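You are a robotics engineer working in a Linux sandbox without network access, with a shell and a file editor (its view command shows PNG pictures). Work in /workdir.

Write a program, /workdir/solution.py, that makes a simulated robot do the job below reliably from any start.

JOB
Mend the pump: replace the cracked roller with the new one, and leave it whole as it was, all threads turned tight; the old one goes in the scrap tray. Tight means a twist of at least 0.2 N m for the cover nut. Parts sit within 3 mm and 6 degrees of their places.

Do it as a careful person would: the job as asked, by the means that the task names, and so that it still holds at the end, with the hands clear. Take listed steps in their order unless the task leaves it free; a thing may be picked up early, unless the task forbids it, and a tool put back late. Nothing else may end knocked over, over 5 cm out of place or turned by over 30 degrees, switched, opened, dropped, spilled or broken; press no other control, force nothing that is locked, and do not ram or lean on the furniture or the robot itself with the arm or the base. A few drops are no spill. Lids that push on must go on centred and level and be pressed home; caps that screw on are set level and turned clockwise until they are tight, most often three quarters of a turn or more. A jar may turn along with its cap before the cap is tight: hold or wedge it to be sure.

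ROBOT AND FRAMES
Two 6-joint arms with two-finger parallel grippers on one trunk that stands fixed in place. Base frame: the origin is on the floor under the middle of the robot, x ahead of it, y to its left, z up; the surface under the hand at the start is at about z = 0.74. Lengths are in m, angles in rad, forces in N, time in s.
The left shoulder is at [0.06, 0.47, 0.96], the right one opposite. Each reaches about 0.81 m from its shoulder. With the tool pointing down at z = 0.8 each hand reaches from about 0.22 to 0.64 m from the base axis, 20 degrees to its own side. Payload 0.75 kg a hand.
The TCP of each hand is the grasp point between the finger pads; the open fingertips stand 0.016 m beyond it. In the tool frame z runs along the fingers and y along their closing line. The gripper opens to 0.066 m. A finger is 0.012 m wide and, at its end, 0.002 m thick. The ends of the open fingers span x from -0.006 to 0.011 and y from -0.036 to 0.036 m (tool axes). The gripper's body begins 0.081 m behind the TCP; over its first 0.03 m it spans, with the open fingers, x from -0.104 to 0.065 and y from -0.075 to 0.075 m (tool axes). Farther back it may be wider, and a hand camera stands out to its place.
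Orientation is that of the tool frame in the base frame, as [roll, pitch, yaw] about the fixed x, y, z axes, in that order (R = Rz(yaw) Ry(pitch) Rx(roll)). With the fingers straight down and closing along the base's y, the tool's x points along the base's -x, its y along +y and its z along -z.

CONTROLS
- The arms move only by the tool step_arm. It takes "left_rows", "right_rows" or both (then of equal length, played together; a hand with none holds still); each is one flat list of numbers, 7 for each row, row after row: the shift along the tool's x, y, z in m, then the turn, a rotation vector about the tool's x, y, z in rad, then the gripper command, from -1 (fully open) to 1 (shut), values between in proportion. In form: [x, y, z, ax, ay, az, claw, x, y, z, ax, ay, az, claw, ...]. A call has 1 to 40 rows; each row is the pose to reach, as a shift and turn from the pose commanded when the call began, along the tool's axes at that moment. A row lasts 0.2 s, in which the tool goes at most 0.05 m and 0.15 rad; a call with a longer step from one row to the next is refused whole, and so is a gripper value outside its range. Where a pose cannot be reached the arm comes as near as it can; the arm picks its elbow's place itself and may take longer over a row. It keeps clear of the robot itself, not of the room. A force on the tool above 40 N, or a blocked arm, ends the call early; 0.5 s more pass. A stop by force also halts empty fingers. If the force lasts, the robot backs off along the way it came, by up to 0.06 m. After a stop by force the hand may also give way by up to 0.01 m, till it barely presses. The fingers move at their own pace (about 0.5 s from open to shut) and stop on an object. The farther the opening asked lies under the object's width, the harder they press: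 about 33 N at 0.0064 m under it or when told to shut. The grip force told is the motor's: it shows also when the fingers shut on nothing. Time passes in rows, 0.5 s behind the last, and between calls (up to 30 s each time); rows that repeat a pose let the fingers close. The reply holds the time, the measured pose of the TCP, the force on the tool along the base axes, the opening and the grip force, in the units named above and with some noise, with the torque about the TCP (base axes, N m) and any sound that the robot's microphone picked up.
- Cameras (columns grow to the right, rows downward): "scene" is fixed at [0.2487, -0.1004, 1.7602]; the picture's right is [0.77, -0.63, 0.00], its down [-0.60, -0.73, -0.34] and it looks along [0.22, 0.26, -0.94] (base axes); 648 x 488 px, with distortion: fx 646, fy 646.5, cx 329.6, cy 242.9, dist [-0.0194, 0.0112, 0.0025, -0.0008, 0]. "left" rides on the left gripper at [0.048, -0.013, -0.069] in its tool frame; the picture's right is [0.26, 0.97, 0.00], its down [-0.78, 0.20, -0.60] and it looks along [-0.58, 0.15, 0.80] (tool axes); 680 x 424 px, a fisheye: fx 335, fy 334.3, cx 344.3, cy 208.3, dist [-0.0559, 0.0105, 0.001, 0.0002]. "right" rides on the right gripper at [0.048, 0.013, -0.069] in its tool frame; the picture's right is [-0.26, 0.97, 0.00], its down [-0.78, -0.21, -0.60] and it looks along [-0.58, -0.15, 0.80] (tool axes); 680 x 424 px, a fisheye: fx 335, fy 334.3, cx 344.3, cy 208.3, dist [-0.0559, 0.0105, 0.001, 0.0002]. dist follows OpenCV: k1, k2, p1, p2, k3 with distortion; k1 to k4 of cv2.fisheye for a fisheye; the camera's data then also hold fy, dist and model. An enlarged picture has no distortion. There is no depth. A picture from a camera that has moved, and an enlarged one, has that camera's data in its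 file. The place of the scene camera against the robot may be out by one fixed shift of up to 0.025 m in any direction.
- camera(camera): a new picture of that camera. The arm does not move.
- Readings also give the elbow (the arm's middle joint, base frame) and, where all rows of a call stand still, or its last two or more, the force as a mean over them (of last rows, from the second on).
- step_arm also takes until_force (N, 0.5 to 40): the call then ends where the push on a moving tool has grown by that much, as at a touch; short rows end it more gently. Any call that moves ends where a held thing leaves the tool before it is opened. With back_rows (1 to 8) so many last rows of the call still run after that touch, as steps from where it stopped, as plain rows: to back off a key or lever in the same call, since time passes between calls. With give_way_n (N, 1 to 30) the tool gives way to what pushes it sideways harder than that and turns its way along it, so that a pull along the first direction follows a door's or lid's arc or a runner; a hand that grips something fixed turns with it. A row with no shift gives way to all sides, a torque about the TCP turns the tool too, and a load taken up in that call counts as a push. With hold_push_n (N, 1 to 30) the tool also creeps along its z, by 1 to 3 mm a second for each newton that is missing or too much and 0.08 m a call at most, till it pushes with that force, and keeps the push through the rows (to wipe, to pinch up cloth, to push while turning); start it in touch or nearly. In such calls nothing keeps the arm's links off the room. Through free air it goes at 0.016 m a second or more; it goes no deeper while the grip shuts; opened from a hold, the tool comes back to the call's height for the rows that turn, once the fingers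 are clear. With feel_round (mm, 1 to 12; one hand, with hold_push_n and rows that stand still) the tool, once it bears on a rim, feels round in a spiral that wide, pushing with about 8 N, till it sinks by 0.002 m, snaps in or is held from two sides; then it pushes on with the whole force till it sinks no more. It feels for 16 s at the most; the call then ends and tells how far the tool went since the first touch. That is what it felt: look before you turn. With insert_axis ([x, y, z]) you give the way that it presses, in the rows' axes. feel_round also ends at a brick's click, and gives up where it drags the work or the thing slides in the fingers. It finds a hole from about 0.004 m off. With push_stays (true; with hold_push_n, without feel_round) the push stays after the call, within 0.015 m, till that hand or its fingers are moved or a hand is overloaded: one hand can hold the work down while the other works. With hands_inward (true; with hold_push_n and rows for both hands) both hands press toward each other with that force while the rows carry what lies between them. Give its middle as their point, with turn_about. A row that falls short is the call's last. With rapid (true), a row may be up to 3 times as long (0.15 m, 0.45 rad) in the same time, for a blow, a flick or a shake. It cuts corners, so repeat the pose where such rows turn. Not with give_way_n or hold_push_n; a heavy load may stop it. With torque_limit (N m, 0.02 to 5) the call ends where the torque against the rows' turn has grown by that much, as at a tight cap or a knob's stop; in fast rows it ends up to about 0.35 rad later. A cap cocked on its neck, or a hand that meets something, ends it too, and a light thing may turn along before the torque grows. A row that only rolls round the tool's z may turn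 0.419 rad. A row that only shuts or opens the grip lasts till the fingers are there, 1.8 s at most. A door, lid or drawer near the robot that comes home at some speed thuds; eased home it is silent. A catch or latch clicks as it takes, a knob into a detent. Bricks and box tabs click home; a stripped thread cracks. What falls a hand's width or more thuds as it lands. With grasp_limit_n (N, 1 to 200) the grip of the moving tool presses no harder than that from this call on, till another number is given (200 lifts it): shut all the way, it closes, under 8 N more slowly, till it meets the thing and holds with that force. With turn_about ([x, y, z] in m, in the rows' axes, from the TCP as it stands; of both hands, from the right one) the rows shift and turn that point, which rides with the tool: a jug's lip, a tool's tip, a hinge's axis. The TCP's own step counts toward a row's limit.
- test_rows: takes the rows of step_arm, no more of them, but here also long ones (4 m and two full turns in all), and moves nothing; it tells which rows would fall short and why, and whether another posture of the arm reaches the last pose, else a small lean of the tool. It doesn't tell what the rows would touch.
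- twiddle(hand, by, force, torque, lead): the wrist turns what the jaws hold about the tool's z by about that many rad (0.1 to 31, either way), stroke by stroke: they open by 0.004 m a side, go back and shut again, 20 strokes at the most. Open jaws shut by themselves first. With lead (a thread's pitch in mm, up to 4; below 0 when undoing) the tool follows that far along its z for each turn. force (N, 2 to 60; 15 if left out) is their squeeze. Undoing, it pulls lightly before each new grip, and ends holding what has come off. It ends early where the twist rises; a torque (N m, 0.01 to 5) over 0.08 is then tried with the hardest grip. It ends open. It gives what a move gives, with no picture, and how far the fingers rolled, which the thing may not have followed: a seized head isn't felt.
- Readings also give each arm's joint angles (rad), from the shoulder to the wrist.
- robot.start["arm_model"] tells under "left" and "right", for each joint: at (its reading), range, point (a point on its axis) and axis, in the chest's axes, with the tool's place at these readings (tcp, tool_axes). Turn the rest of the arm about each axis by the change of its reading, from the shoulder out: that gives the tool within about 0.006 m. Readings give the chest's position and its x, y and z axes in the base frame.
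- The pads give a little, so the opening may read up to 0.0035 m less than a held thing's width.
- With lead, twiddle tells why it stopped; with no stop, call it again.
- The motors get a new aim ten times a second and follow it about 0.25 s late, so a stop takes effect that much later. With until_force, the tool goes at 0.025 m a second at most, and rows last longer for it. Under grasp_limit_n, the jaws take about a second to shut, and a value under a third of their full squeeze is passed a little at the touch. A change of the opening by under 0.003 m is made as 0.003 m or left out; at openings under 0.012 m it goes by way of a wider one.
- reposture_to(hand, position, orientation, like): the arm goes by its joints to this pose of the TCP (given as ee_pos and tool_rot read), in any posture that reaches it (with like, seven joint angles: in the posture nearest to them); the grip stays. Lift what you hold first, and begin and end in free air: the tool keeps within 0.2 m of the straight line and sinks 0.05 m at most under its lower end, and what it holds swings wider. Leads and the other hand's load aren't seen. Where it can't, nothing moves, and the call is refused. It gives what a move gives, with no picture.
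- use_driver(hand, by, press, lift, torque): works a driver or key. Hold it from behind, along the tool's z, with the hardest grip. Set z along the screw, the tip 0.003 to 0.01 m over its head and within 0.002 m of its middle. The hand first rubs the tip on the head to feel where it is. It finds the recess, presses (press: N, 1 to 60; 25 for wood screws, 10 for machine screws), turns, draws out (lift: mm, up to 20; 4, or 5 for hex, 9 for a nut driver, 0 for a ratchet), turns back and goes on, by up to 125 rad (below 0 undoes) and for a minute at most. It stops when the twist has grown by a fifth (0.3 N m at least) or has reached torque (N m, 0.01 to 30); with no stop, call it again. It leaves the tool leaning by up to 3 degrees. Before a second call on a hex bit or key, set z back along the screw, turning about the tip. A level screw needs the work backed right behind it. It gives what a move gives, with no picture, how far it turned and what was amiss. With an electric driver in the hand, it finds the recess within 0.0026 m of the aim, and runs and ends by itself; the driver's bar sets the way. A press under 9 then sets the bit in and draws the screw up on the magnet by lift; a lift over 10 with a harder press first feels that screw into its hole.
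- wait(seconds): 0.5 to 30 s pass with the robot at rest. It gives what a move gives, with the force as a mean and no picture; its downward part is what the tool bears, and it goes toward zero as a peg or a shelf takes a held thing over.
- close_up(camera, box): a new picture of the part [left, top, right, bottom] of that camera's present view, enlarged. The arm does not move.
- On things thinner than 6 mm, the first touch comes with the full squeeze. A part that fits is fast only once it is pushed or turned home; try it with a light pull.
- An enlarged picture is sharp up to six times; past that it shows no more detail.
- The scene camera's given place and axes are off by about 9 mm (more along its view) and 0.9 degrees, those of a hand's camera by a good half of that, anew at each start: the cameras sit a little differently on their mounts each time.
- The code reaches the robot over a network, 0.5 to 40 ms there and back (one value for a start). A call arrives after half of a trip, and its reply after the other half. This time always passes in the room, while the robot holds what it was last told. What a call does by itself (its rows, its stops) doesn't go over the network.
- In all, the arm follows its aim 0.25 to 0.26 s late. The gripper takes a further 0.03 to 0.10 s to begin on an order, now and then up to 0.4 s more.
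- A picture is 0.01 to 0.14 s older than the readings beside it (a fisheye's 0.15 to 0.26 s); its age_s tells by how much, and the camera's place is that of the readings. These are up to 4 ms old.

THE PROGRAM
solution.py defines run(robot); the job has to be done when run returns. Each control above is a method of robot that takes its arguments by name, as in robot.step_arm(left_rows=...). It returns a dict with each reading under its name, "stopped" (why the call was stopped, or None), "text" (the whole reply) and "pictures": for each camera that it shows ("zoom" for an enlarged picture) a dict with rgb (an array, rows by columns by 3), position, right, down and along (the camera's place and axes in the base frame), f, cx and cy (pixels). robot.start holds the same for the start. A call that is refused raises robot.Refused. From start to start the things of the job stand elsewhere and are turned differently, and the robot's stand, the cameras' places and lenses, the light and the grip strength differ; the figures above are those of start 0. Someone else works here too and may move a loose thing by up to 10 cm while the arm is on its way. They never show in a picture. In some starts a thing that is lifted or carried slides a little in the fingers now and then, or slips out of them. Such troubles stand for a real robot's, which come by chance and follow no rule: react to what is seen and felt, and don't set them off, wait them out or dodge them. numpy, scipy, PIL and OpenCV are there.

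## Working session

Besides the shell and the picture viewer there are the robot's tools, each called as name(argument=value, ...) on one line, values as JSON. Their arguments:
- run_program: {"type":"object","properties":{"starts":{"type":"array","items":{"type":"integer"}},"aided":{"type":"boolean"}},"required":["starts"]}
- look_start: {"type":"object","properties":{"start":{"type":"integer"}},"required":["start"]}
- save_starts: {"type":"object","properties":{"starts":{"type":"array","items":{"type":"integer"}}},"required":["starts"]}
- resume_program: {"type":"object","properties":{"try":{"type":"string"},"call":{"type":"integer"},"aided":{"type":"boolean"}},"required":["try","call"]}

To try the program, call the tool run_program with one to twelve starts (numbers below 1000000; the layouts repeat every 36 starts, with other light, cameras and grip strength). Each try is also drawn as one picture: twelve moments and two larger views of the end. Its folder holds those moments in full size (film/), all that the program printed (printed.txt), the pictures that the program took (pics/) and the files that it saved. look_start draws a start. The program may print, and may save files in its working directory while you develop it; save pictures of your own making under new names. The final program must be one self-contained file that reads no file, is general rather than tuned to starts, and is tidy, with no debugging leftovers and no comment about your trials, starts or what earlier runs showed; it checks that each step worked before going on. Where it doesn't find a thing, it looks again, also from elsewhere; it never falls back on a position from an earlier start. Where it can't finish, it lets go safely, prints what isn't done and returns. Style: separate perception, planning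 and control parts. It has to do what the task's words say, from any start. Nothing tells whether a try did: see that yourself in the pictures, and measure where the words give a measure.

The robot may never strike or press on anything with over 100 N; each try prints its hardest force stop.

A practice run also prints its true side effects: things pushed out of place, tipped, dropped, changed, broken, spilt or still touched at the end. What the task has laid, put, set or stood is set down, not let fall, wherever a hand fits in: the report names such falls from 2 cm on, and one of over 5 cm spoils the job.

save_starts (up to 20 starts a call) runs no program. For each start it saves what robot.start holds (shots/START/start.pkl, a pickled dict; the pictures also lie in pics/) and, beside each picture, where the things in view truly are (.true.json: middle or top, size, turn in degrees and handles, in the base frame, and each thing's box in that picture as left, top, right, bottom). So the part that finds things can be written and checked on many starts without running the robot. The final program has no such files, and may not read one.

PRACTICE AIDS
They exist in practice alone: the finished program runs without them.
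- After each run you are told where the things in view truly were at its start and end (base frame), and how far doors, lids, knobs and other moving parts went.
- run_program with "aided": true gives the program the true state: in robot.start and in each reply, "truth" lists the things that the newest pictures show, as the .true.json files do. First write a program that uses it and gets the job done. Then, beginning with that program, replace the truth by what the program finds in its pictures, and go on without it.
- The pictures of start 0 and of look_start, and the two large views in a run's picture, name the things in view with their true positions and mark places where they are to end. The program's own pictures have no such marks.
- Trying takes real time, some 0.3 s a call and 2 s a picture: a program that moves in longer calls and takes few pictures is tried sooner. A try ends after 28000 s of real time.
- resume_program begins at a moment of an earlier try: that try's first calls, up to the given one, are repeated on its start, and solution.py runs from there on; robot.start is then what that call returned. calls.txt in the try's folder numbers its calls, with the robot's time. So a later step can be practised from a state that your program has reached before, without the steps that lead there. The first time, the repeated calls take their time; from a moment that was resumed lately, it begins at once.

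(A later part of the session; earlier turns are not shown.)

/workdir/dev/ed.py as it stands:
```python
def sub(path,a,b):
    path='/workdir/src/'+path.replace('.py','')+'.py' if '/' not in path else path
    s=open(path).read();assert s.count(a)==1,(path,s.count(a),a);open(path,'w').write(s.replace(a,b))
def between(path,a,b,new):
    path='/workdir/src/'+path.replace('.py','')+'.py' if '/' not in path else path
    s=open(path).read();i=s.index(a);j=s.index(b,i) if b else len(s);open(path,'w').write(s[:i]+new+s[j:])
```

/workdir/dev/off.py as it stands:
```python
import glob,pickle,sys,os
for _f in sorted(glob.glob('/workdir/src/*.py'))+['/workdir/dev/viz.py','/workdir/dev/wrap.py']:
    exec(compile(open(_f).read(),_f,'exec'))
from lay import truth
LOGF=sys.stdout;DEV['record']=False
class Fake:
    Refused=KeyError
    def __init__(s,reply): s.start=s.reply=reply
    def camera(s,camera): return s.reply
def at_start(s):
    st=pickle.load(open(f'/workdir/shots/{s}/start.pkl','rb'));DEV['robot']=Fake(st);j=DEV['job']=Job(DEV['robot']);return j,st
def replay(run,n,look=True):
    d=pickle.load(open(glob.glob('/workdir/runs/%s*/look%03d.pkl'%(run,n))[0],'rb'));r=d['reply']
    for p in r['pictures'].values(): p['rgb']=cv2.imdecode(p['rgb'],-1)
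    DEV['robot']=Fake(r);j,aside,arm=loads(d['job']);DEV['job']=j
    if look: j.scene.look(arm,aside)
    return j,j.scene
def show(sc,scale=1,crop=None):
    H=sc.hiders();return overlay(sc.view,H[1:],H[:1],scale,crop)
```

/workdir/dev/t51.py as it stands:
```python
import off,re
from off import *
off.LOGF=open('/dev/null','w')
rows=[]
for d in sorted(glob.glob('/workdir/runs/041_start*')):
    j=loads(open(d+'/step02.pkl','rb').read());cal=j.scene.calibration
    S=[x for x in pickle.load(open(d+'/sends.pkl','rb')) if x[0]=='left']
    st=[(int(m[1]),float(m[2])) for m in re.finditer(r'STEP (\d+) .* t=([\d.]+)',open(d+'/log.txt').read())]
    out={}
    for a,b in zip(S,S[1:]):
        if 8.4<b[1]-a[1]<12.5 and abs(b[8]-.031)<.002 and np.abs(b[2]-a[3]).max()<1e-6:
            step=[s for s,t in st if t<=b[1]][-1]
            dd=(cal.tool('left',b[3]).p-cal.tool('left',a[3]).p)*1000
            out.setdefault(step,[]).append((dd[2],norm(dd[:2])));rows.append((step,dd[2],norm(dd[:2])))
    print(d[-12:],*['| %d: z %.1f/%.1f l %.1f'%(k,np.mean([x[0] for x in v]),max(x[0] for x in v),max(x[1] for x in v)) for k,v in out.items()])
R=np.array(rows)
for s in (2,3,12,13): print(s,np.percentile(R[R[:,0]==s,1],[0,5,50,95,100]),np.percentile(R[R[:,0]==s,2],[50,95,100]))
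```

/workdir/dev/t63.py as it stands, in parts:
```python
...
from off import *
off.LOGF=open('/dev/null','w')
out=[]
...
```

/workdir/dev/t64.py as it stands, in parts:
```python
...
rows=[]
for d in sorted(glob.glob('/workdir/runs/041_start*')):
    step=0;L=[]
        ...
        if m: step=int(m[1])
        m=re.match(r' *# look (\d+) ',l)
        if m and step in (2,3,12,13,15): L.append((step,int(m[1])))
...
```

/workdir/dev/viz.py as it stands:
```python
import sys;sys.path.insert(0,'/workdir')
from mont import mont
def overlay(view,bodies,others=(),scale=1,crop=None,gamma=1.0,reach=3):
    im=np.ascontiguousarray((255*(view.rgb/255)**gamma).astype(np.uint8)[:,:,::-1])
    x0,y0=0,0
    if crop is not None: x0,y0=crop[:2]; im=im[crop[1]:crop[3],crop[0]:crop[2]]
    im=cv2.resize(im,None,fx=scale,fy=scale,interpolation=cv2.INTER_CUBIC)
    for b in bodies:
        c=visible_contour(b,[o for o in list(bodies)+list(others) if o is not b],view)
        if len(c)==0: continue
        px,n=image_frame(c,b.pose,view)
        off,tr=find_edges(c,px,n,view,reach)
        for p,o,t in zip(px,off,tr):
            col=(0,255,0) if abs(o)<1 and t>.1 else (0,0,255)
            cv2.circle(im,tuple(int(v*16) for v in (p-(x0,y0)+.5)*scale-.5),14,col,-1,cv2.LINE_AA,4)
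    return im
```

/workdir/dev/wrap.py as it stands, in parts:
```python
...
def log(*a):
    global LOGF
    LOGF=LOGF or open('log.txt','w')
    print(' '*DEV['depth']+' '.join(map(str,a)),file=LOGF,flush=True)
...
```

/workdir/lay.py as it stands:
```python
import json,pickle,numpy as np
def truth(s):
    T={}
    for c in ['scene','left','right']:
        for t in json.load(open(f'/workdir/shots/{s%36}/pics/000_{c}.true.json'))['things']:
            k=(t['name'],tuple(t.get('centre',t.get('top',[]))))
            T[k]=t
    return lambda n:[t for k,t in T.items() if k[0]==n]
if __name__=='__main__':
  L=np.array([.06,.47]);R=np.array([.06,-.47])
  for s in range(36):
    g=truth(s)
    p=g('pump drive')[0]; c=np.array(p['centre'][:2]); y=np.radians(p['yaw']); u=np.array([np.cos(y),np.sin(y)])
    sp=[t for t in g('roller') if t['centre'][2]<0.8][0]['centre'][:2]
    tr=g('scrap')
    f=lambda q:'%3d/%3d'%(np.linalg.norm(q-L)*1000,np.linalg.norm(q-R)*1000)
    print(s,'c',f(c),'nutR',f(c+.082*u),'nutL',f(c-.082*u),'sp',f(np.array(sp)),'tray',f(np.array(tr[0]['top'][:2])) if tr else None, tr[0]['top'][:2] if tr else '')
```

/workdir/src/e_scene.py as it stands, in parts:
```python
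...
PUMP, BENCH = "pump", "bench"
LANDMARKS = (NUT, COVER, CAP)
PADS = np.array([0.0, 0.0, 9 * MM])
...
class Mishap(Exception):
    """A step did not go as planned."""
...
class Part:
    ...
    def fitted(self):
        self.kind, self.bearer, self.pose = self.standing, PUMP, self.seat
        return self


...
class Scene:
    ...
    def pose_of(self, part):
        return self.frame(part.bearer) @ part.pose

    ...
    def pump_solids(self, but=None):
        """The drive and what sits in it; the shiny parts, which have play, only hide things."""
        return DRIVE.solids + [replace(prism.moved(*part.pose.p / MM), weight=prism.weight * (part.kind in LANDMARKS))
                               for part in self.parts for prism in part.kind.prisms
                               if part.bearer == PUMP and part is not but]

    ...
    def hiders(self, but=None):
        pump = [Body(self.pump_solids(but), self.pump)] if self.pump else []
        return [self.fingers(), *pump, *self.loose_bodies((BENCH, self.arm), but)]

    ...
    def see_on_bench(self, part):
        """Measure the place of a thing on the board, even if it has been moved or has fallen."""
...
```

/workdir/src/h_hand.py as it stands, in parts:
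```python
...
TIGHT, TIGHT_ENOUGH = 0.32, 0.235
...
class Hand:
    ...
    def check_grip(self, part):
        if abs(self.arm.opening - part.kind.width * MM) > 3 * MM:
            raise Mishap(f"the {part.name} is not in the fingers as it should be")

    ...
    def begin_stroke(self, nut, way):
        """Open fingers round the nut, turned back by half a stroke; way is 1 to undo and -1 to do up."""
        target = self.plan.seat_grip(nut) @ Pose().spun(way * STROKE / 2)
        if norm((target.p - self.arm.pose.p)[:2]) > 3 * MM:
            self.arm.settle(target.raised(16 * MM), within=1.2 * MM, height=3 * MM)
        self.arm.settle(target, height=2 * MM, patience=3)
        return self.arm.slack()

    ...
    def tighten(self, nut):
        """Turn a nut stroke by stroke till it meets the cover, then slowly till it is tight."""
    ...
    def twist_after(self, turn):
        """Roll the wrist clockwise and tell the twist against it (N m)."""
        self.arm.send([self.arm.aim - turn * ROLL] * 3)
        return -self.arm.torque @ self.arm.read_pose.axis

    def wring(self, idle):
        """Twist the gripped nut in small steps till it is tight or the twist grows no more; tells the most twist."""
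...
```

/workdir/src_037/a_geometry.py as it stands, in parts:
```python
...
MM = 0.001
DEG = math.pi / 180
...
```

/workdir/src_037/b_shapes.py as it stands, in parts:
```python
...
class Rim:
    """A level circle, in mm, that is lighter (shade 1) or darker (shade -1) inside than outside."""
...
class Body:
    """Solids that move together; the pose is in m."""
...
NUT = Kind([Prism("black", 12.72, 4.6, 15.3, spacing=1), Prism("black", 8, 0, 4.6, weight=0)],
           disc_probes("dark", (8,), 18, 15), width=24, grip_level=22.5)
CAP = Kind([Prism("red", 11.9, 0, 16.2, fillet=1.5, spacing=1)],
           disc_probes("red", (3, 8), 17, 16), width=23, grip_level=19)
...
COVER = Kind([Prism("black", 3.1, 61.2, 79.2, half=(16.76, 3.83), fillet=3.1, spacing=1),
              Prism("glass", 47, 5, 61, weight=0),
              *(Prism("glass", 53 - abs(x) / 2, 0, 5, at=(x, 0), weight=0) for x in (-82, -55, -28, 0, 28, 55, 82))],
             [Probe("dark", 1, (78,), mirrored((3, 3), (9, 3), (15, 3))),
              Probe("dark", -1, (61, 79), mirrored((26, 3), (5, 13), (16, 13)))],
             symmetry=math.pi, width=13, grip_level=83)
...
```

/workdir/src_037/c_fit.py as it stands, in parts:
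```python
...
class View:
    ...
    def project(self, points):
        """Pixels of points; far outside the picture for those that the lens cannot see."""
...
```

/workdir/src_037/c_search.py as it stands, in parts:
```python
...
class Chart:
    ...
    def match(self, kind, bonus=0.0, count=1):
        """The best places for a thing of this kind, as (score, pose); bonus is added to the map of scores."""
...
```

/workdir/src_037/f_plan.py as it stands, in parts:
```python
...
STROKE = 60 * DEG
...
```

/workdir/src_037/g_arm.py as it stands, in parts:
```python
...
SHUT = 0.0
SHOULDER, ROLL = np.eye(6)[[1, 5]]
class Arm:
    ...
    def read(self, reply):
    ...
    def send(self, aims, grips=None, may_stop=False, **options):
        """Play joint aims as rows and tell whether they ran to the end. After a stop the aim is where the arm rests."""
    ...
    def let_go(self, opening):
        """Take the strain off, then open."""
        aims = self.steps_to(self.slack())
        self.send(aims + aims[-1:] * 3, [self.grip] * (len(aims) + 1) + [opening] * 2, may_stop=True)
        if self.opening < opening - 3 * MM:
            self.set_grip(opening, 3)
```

View /workdir/m.png

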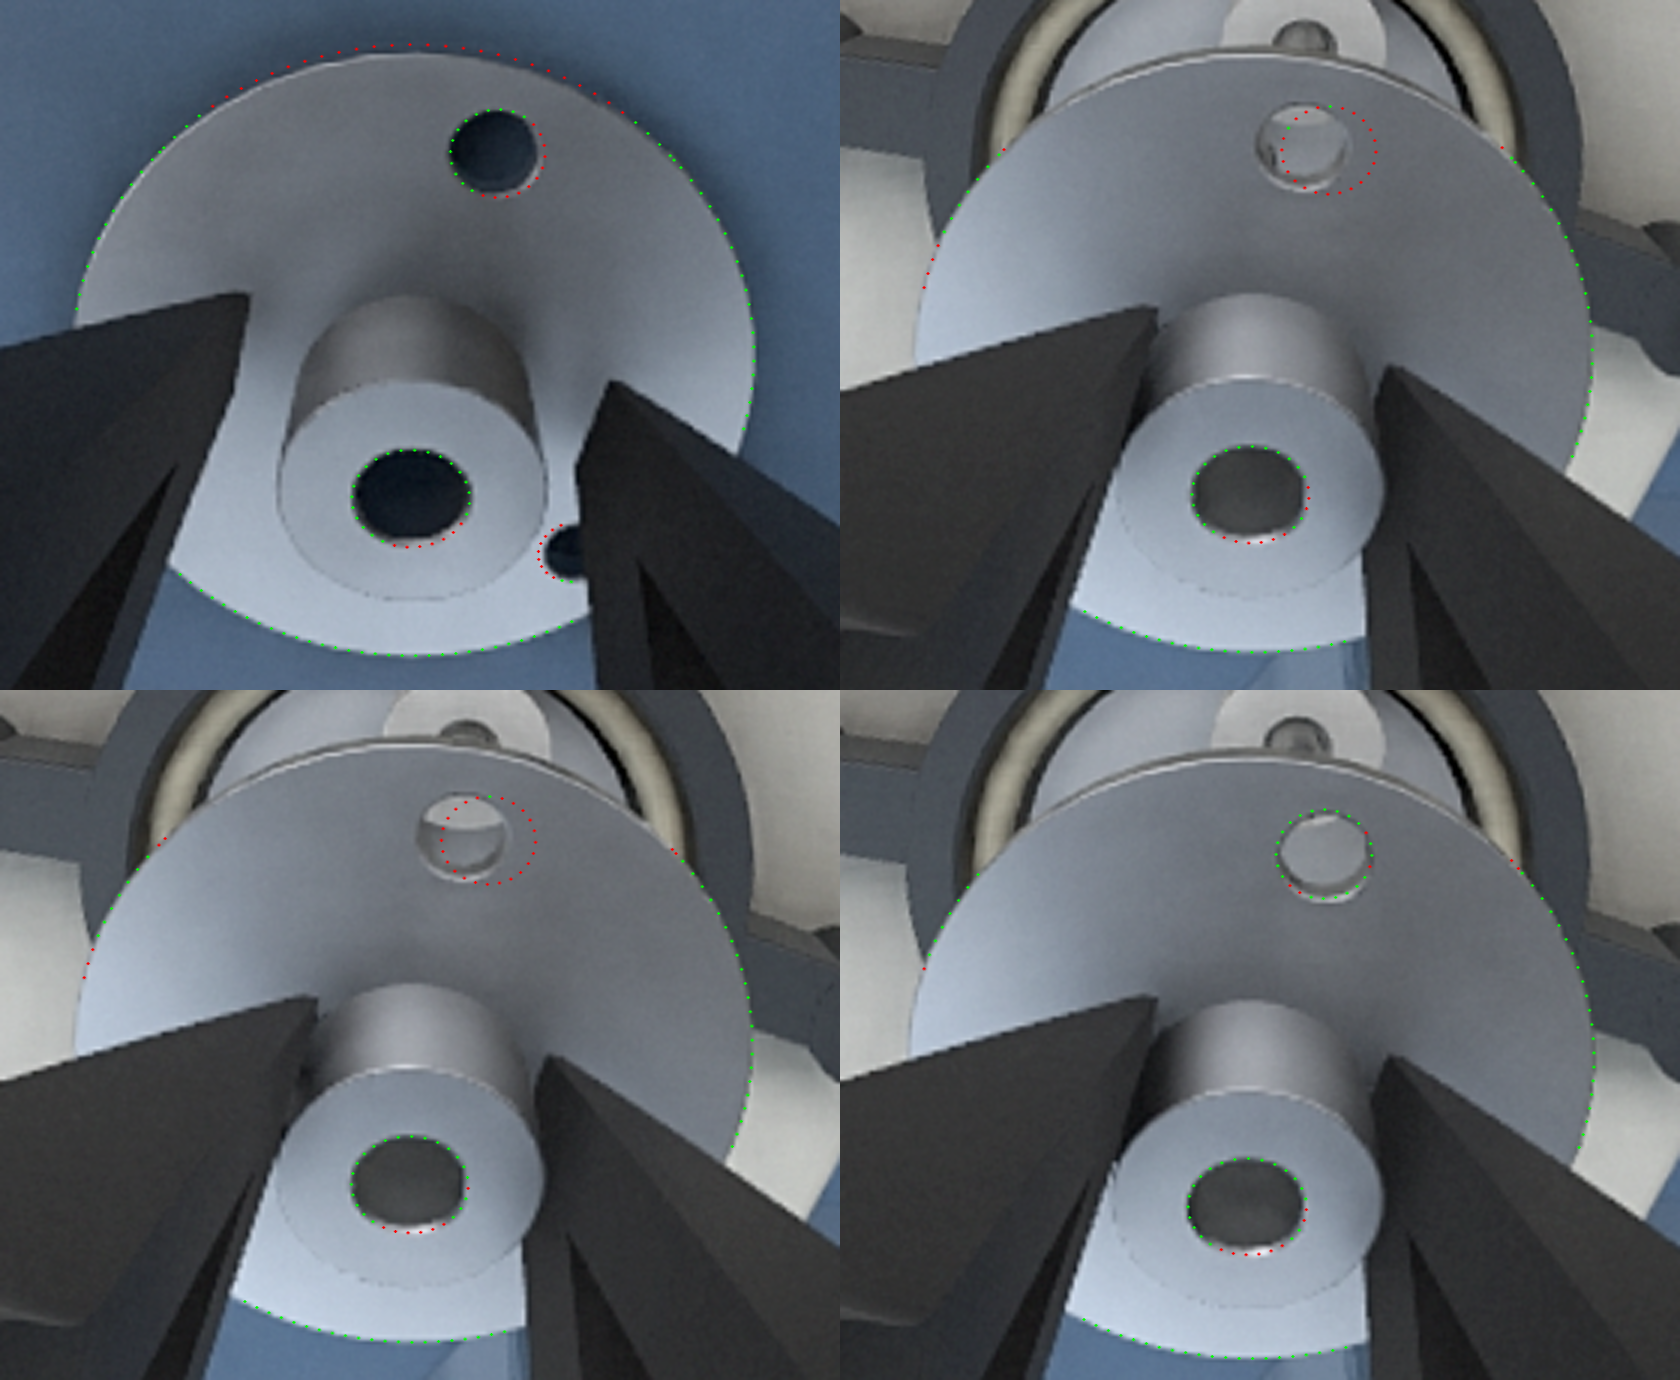

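```bash
cd /workdir/dev; python3 - <<'E'
from ed import *
sub('e_scene','LANDMARKS = (NUT, COVER, CAP)','LANDMARKS = (NUT, CAP)')
sub('e_scene','the shiny parts, which have play, only hide things.','the parts that have play only hide things.')
E
sed -n '/STEP 15/,$p' ../runs/041_start153/log.txt | cut -c1-190; cat > t65.py <<'E'
import off,re,sys
from off import *
d='/workdir/runs/'+sys.argv[1]
S=[x for x in pickle.load(open(d+'/sends.pkl','rb')) if x[0]=='left']
t0,t1=float(sys.argv[2]),float(sys.argv[3])
for s in S:
    if t0<s[1]<t1: print('%.1f aim %.1f q %.1f lead %.1f Tz %.2f w %.1f'%(s[1],s[2][5]/DEG,s[3][5]/DEG,(s[2][5]-s[3][5])/DEG,s[5][2],s[8]*1000),s[4])
E
python3 t65.py 041_start153 1160 1195; grep -h twists ../runs/041*/log.txt
```

```text
STEP 15 tighten the left cover nut t=1109.0
# look 79 True 1 0.94/466 d[ 0.2 -0.   0. ] [ 0.   0.3 -0. ]
> run_down left cover nut t=1115
   # look 80 True 1 0.92/457 d[ 0.1 -0.   0.1] [0.  0.3 0. ]
   . fit left cover nut 1.00/61 d[-0.4  0.3 -0.3] [-0.  -0.1  0. ]
  = offset_from_seat left cover nut -> [-0.2 -0.4  1. ] TRUE [-82.  -1. 101.] y114 t0 | est [-82.    0.  101.4] y0 t0.0
 = nut_height left cover nut -> 0.0010 TRUE [-82.  -1. 101.] y114 t0 | est [-82.   0. 101.] y0 t0.0
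> tighten left cover nut t=1115
 ! t=1164.4 stopped in row 3 (left hand): the torque grew by the amount asked; the commanded pose is now the measured one None False w 24.1 F [ 0.7 -0.1 -0.1]
  twists idle 0.030 12 14 18 15 18 21 20 26 22 27 23 23 21 22 19 15 20 26
 = wring 0.0300 -> 0.2576
 # look 81 True 1 0.86/395 d[0.2 0.2 0.5] [0.  0.3 0.1]
 . fit left cover nut 1.00/56 d[-0.5  0.3  0.2] [ 0.  -0.1 -0. ]
= offset_from_seat left cover nut -> [-0.2 -0.5  0.2] TRUE [-82.  -1. 100.] y153 t0 | est [-82.  -0. 100.] y0 t0.0
STEP 16 put the cracked roller in the scrap tray t=1199.5
END t=1205
1162.2 aim -31.3 q -31.5 lead 0.3 Tz 0.01 w 30.8 [ 1.4 -1.7 -1.2]
1163.3 aim -31.5 q -31.6 lead 0.0 Tz 0.01 w 24.1 [0.2 0.3 0.3]
1164.4 aim -42.1 q -42.1 lead 0.0 Tz -0.21 w 24.1 [ 0.7 -0.1 -0.1]
1165.9 aim -42.1 q -41.1 lead -0.9 Tz -0.06 w 31.1 [-0.5  0.1 -0.2]
1167.3 aim -31.3 q -30.3 lead -0.9 Tz 0.00 w 31.1 [-1.4  1.4  1.4]
1168.2 aim -31.2 q -30.5 lead -0.6 Tz 0.04 w 31.1 [ 2.6 -1.7 -1.2]
1169.3 aim -30.6 q -30.5 lead -0.1 Tz 0.04 w 31.1 [ 2.7 -2.5 -1.5]
1170.4 aim -30.6 q -30.6 lead 0.0 Tz 0.01 w 31.1 [ 2.6 -1.  -2. ]
1171.5 aim -30.6 q -30.6 lead 0.0 Tz 0.03 w 31.1 [ 1.2 -1.5 -0.8]
1172.6 aim -30.6 q -30.5 lead -0.1 Tz 0.04 w 31.1 [ 1.5 -1.1 -0.9]
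1173.7 aim -30.6 q -30.5 lead -0.1 Tz 0.03 w 31.1 [ 1.6 -2.  -1.6]
1174.9 aim -30.6 q -30.5 lead -0.1 Tz 0.03 w 31.1 [ 1.4 -1.7 -1.5]
1176.0 aim -30.5 q -30.6 lead 0.0 Tz 0.03 w 24.5 [-1.7  1.9  0.9]
1177.1 aim -32.0 q -30.9 lead -1.2 Tz 0.15 w 24.5 [-0.8  0.2  0. ]
1178.2 aim -33.5 q -32.5 lead -1.0 Tz 0.18 w 24.5 [ 0.  -0.8  0. ]
1179.3 aim -35.0 q -33.6 lead -1.4 Tz 0.22 w 24.5 [ 0.3 -0.9 -0.6]
1180.4 aim -36.5 q -35.5 lead -1.1 Tz 0.19 w 24.5 [-0.5 -0.2 -0.8]
1181.5 aim -38.0 q -36.9 lead -1.1 Tz 0.22 w 24.5 [-0.6 -0.5 -1.7]
1182.7 aim -39.5 q -38.0 lead -1.5 Tz 0.25 w 24.5 [-0.7 -0.8 -0.3]
1183.8 aim -41.0 q -39.3 lead -1.7 Tz 0.24 w 24.5 [ 0.6 -0.6 -0.6]
1184.9 aim -42.5 q -41.1 lead -1.5 Tz 0.30 w 24.5 [-0.4 -0.4 -0.7]
1186.0 aim -44.0 q -42.4 lead -1.7 Tz 0.26 w 24.5 [-0.2 -0.4  0.2]
1187.1 aim -45.5 q -43.9 lead -1.6 Tz 0.31 w 24.5 [ 0.8 -0.1 -0.1]
1188.2 aim -47.0 q -45.0 lead -2.0 Tz 0.27 w 24.1 [-0.9  0.4 -0.6]
1189.3 aim -48.5 q -46.8 lead -1.7 Tz 0.27 w 24.1 [-3.   1.9  0. ]
1190.5 aim -50.0 q -48.8 lead -1.2 Tz 0.25 w 24.1 [-2.7  2.2  0.2]
1191.6 aim -51.5 q -50.3 lead -1.3 Tz 0.25 w 24.1 [-1.6  0.2  0.4]
1192.7 aim -53.0 q -51.6 lead -1.5 Tz 0.23 w 24.1 [-1.7  0.2 -1.1]
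1193.8 aim -54.5 q -53.3 lead -1.3 Tz 0.19 w 24.1 [-0.8 -0.2 -0.6]
  twists idle -0.005 17 18 22 19 21 22 22 23 16 24 24 26 29 32 33 33
  twists idle -0.033 16 20 22 28 26 30 26 29 33 27 33 31 38
  twists idle 0.005 6 18 26 24 24 30 27 32 30 35
  twists idle 0.020 20 17 22 23 23 26 28 19 33 30 29 36
  twists idle 0.007 15 14 19 20 21 21 22 24 27 27 35 33
  twists idle 0.015 16 22 19 20 22 23 26 29 26 26 34 31 29 39
  twists idle 0.025 16 18 21 20 20 19 22 24 29 22 28 32 25 30 35 35
  twists idle 0.030 12 14 18 15 18 21 20 26 22 27 23 23 21 22 19 15 20 26
  twists idle 0.010 16 20 23 20 23 27 26 30 28 28 35 37
  twists idle 0.017 12 15 18 21 21 24 28 24 26 24 29 27 35 32 36
  twists idle 0.007 19 20 20 25 25 24 24 25 24 27 23 33 28 31 35
  twists idle 0.011 12 20 19 21 22 22 21 20 21 23 26 28 26 28 29 34 30 33
  twists idle -0.002 11 17 21 22 25 30 26 28 34 33
  twists idle -0.031 15 22 26 24 32 28 32 30 35
  twists idle -0.009 10 17 21 24 25 29 30 25 30 33 34
  twists idle 0.009 11 24 20 22 19 23 27 28 33 31 34
  twists idle 0.011 11 19 19 21 22 26 25 26 24 28 33 34
  twists idle 0.018 9 14 18 17 20 17 23 18 17 22 24 21 17 16 19 26 29 27 29 27 33 26 32 36 38
  twists idle -0.007 17 27 21 24 24 27 31 31 30 34
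  twists idle -0.003 18 17 16 19 21 20 25 24 28 30 30 28 31 32 30 36
  twists idle -0.001 17 17 20 25 23 25 25 29 30 34 37
  twists idle 0.027 15 19 17 18 20 18 21 20 22 26 27 29 34 35
```

```bash
cd /workdir/dev; python3 - <<'E'
from ed import *
between('h_hand','    def tighten(self, nut):','    def twist_after','''    def tighten(self, nut):
        """Turn a nut stroke by stroke till it meets the cover, then slowly till it is tight.

        Where the fingers slip before the full twist, somewhat less will do if two grips have reached it.
        """
        bearing, twists = False, np.zeros(24)
        for stroke in range(len(twists)):
            start = self.begin_stroke(nut, -1)
            idle = np.mean([self.twist_after(0) for _ in range(6)]) if bearing else 0.0
            self.arm.send([start] * 3, [SHUT] * 3)
            self.check_grip(nut)
            if bearing:
                twists[stroke] = self.wring(idle)
                bearing = twists[stroke] > 0.12
            else:
                aims = [start - STROKE * sixth / 6 * ROLL for sixth in range(1, 7)]
                bearing = not self.arm.send(aims, may_stop=True, torque_limit=0.15)
            self.arm.let_go((NUT.width + 7) * MM)
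            if twists.max() > TIGHT or np.sum(twists > TIGHT_ENOUGH) > 1:
                nut.fitted()
                return
        raise Mishap(f"the {nut.name} does not get tight")

''')
E
sed -i 's/ and np.abs(b\[2\]-a\[3\]).max()<1e-6//' t51.py; python3 t51.py | tail -17
```

```text
041_start147 | 2: z 0.3/0.9 l 1.2 | 3: z 0.2/1.0 l 1.4 | 12: z -0.3/-0.1 l 1.1 | 13: z -0.4/-0.1 l 1.0
041_start148 | 2: z 0.3/1.2 l 1.8 | 3: z -0.3/0.5 l 1.3 | 12: z -0.5/0.4 l 1.0 | 13: z -0.7/-0.5 l 0.7
041_start151 | 2: z 0.6/2.2 l 2.5 | 3: z 0.2/0.5 l 1.1 | 12: z -0.3/0.1 l 0.8 | 13: z -1.2/1.3 l 1.4
041_start153 | 2: z 0.6/3.1 l 1.6 | 3: z 0.1/0.9 l 2.2 | 12: z -0.7/-0.4 l 1.3 | 13: z -1.0/0.6 l 2.1
041_start154 | 2: z 0.6/1.7 l 1.7 | 3: z 0.5/1.2 l 1.2 | 12: z -0.7/-0.2 l 1.2 | 13: z -0.0/1.1 l 0.9
041_start156 | 2: z 0.9/4.9 l 2.4 | 3: z 0.3/1.4 l 2.0 | 12: z 0.0/0.6 l 1.3 | 13: z -2.2/1.6 l 2.6
041_start157 | 2: z -0.1/0.5 l 1.5 | 3: z 0.1/0.6 l 1.5 | 12: z -0.4/-0.0 l 0.8 | 13: z -0.2/-0.0 l 0.8
041_start159 | 2: z -0.7/4.9 l 2.3 | 3: z 0.3/0.8 l 1.4 | 12: z -0.7/0.1 l 1.6 | 13: z 0.2/3.9 l 1.5
041_start160 | 2: z 1.3/3.5 l 2.1 | 3: z 0.4/1.0 l 1.1 | 12: z -0.8/-0.4 l 0.9 | 13: z 0.3/1.7 l 1.2
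041_start161 | 2: z 0.6/1.2 l 5.2 | 3: z -0.1/0.6 l 3.4
041_start164 | 2: z 0.6/3.3 l 2.6 | 3: z -0.2/0.3 l 1.6 | 12: z -0.3/0.3 l 1.2 | 13: z -0.6/0.7 l 1.6
041_start165 | 2: z 0.3/2.0 l 2.3 | 3: z 0.1/0.8 l 0.7 | 12: z -0.9/-0.1 l 1.2 | 13: z -1.0/1.8 l 2.3
2 [-8.9 -1.8  0.5  3.   4.9] [0.9 2.1 5.2]
3 [-1.7 -0.5  0.2  1.   1.4] [0.5 1.6 3.4]
12 [-1.8 -1.3 -0.4  0.3  0.6] [0.6 1.2 1.6]
13 [-5.4 -3.2 -0.5  1.5  3.9] [0.7 1.8 2.6]
```

```bash
cd /workdir; for f in $(grep -l "held thing left\|not in the fingers" runs/0{25,26,36,37,41}_*/log.txt); do echo "== $f $(tail -1 $f)"; awk '/^STEP/{s=$0} /^ *> /{p=$0} /MISHAP.*(held thing left|not in the fingers)/{print "   "s" | "p" | "substr($0,1,110)}' $f | cut -c1-230; done; grep -A22 "MISHAP.*held thing" runs/041_start165/log.txt | cut -c1-150
```

```text
== runs/025_start60/log.txt END t=1348
   STEP 8 fit the new roller t=536.2 |  > set_down new roller [280.9 144.3 782. ] t=564 | MISHAP Mishap('stopped in row 5 (left hand): the held thing left the tool; the commanded pose is now the measu
   STEP 9 fit the roller plate t=622.6 | > put_in_pump roller plate t=642 | MISHAP Mishap('stopped in row 6 (left hand): the held thing left the tool; the commanded pose is now the measu
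   STEP 11 fit the cover t=802.7 | > put_in_pump cover t=816 | MISHAP Mishap('stopped in row 7 (left hand): the held thing left the tool; the commanded pose is now the measu
   STEP 12 screw on the right cover nut t=864.2 | > put_in_pump right cover nut t=885 | MISHAP Mishap('stopped in row 7 (left hand): the held thing left the tool; the commanded pose is now the measu
== runs/026_start107/log.txt END t=1357
== runs/026_start78/log.txt END t=1280
   STEP 11 fit the cover t=781.7 | > take_from_bench cover t=782 | MISHAP Mishap('stopped in row 6 (left hand): the held thing left the tool; the commanded pose is now the measu
== runs/026_start80/log.txt END t=631
== runs/036_start50/log.txt END t=1362
   STEP 9 fit the roller plate t=643.2 | > put_in_pump roller plate t=660 | MISHAP Mishap('stopped in row 6 (left hand): the held thing left the tool; the commanded pose is now the measu
== runs/036_start63/log.txt END t=1570
== runs/037_start120/log.txt END t=1183
   STEP 4 take off the cover t=491.2 |  > set_down cover [452.7 243.1 835.8] t=508 | MISHAP Mishap('stopped in row 7 (left hand): the held thing left the tool; the commanded pose is now the measu
== runs/041_start165/log.txt END t=1185
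   STEP 2 take off the right cover nut t=29.1 |  > set_down right cover nut [317.6 162.3 769.9] t=188 | MISHAP Mishap('stopped in row 12 (left hand): the held thing left the tool; the commanded pose is now the meas
MISHAP Mishap('stopped in row 12 (left hand): the held thing left the tool; the commanded pose is now the measured one') t=196
> get_clear t=196
 > search t=198
  # look 13 True 1 0.88/473 d[ 1.  -0.6  0.7] [ 0.1 -0.1  0.1]
> find right cover nut t=203
 > search right cover nut t=203
  # look 14 True 1 0.89/480 d[ 0.1 -0.2  0.2] [ 0.1 -0.  -0. ]
   . fit right cover nut 1.00/96 d[ 0.7 -0.  -0.2] [-0. -0.  0.]
  = see_on_bench right cover nut -> True TRUE [  53. -125.    0.] y-122 t0 | est [  52.8 -125.5   -0.2] y104 t0.0
STEP 2 take off the right cover nut t=204.4
STEP 3 take off the left cover nut t=204.4
> unscrew left cover nut t=204
 # look 15 True 1 0.96/463 d[-0.4  0.6 -0.3] [ 0.1  0.  -0. ]
   # look 16 True 1 0.95/306 d[0.2 0.1 0.3] [-0.  -0.  -0.1]
   . fit left cover nut 0.96/44 d[-0.   0.3  0.2] [-0.  -0.1  0. ]
  = offset_from_seat left cover nut -> [-0.3 -0.1  0.2] TRUE [-82.  -0. 100.] y0 t0 | est [-82.   0. 100.] y0 t0.0
 = nut_height left cover nut -> 0.0002 TRUE [-82.  -0. 100.] y0 t0 | est [-82.    0.  100.2] y0 t0.0
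   # look 17 True 1 0.92/276 d[-0.2  0.3  0.3] [ 0.   0.  -0.1]
   . fit left cover nut 1.00/41 d[0.2 0.1 1.3] [-0. -0.  0.]
  = offset_from_seat left cover nut -> [-0.1  0.1  1.5] TRUE [-82.  -0. 101.] y106 t0 | est [-82.   -0.  100.2] y0 t0.0
 = nut_height left cover nut -> 0.0015 TRUE [-82.  -0. 101.] y106 t0 | est [-82.   -0.  101.5] y0 t0.0
   # look 18 True 1 0.92/276 d[0.6 0.5 0. ] [ 0.1 -0.1  0.1]
   . fit left cover nut 1.00/38 d[0.1 0.1 1.2] [-0.  0.  0.]
```

```bash
cd /workdir; cat runs/0{38,39,40}*/drops.txt; grep -h "no longer where\|has moved\|keeps moving" runs/0{25,26,36,37,41}_*/log.txt | cut -c1-100 | sort | uniq -c
```

```text
right cover nut from [ 78.8   3.7 186.9] -> [(array([85., 54., 83.]), [0.394, 0.031, 0.833], 180)]
roller plate from [-130.5   70.   189.7] -> [(array([-156.,   81.,   14.]), [0.446, 0.268, 0.764], 6)]
cover from [-108.9  -15.4  253.7] -> [(array([-294.,  102.,   49.]), [0.481, 0.403, 0.799], 96)]
shaft cap ERR Mishap('stopped in row 4 (left hand): the held thing left the tool; the commanded pose is now the measured one')
new roller from [-13.7 -22.7 231. ] -> [(array([-42., -18., 110.]), [0.336, 0.165, 0.86], 0)]
left cover nut from [ 45.6 -45.3 218.7] -> [(array([ 75., -57.,  83.]), [0.284, 0.052, 0.833], 0)]
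left cover nut from [ 17.1 -33.9 184.9] -> [(array([ 47., -47.,  88.]), [0.297, 0.079, 0.838], 90)]
new roller from [-229.4   21.7  200.6] -> [(array([-243.,   22.,   15.]), [0.396, 0.36, 0.765], 0)]
new roller from [-148.    4.  199.] -> [(array([-178.,    7.,   76.]), [0.375, 0.297, 0.826], 0)]
cover from [-58.9  -6.6 249.1] -> [(array([-256.,  193.,   40.]), [0.568, 0.355, 0.79], 129)]
right cover nut from [ 65.1  17.5 220.1] -> [(array([145.,  61.,  13.]), [0.394, -0.03, 0.763], 90)]
roller plate from [-36.1  20.4 219.9] -> [(array([-79.,  47.,  85.]), [0.404, 0.195, 0.835], 0)]
shaft cap from [ -0.1   0.  214.7] -> [(array([-86., 141.,   8.]), [0.498, 0.192, 0.758], 0)]
shaft cap from [-64.7 107.1 213.8] -> [(array([-85., 132.,   8.]), [0.489, 0.192, 0.758], 0)]
shaft cap ERR Mishap('stopped in row 2 (left hand): the force on the tool passed its limit at 41 N (the readings are from after the stop); the commanded pose is now the measured one')
      1 MISHAP Mishap('the cover is no longer where it was') t=1004
      1 MISHAP Mishap('the cover is no longer where it was') t=1053
      1 MISHAP Mishap('the cover is no longer where it was') t=1103
      1 MISHAP Mishap('the cover is no longer where it was') t=1126
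      1 MISHAP Mishap('the cover is no longer where it was') t=1148
      1 MISHAP Mishap('the cover is no longer where it was') t=1170
      1 MISHAP Mishap('the new roller is no longer where it was') t=532
      1 MISHAP Mishap('the new roller is no longer where it was') t=572
      1 MISHAP Mishap('the new roller is no longer where it was') t=604
      1 MISHAP Mishap('the roller plate is no longer where it was') t=585
      1 MISHAP Mishap('the roller plate is no longer where it was') t=607
      1 MISHAP Mishap('the roller plate is no longer where it was') t=628
      1 MISHAP Mishap('the roller plate is no longer where it was') t=656
      1 MISHAP Mishap('the roller plate is no longer where it was') t=672
      1 MISHAP Mishap('the roller plate is no longer where it was') t=677
      1 MISHAP Mishap('the roller plate is no longer where it was') t=700cat: 'runs/038*/drops.txt': No such file or directory
```

```bash
cd /workdir; cp -r src src_041; cd dev; cat > t66.py <<'E'
import off,re
from off import *
off.LOGF=open('/dev/null','w')
out=[]
for d in sorted(glob.glob('/workdir/runs/041_start*'))[:8]:
    L=open(d+'/log.txt').read().split('\n');ns=[]
    for i,l in enumerate(L):
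        if '= hold left cover nut' in l and any('take_from_bench' in x for x in L[i-10:i]):
            ns=[int(m[1]) for x in L[i-10:i] for m in [re.match(r' *# look (\d+) ',x)] if m][-2:]
    for n in ns:
        j,sc=replay(d.split('/')[-1],n);p=sc.nuts[0];sc.see_on_bench(p)
        c=sc.view.project(sc.pose_of(p)((0,0,.01))).astype(int)
        out.append(overlay(sc.view,[Body([*NUT.solids,Rim(3.2,15.3,-1)],sc.pose_of(p))],sc.hiders(p),4,crop=(c[0]-60,c[1]-60,c[0]+60,c[1]+60),gamma=.7))
cv2.imwrite('/workdir/m.png',np.vstack([np.hstack(out[i:i+4]) for i in range(0,12,4)]))
E
python3 t66.py
```

```text
(no output)
```

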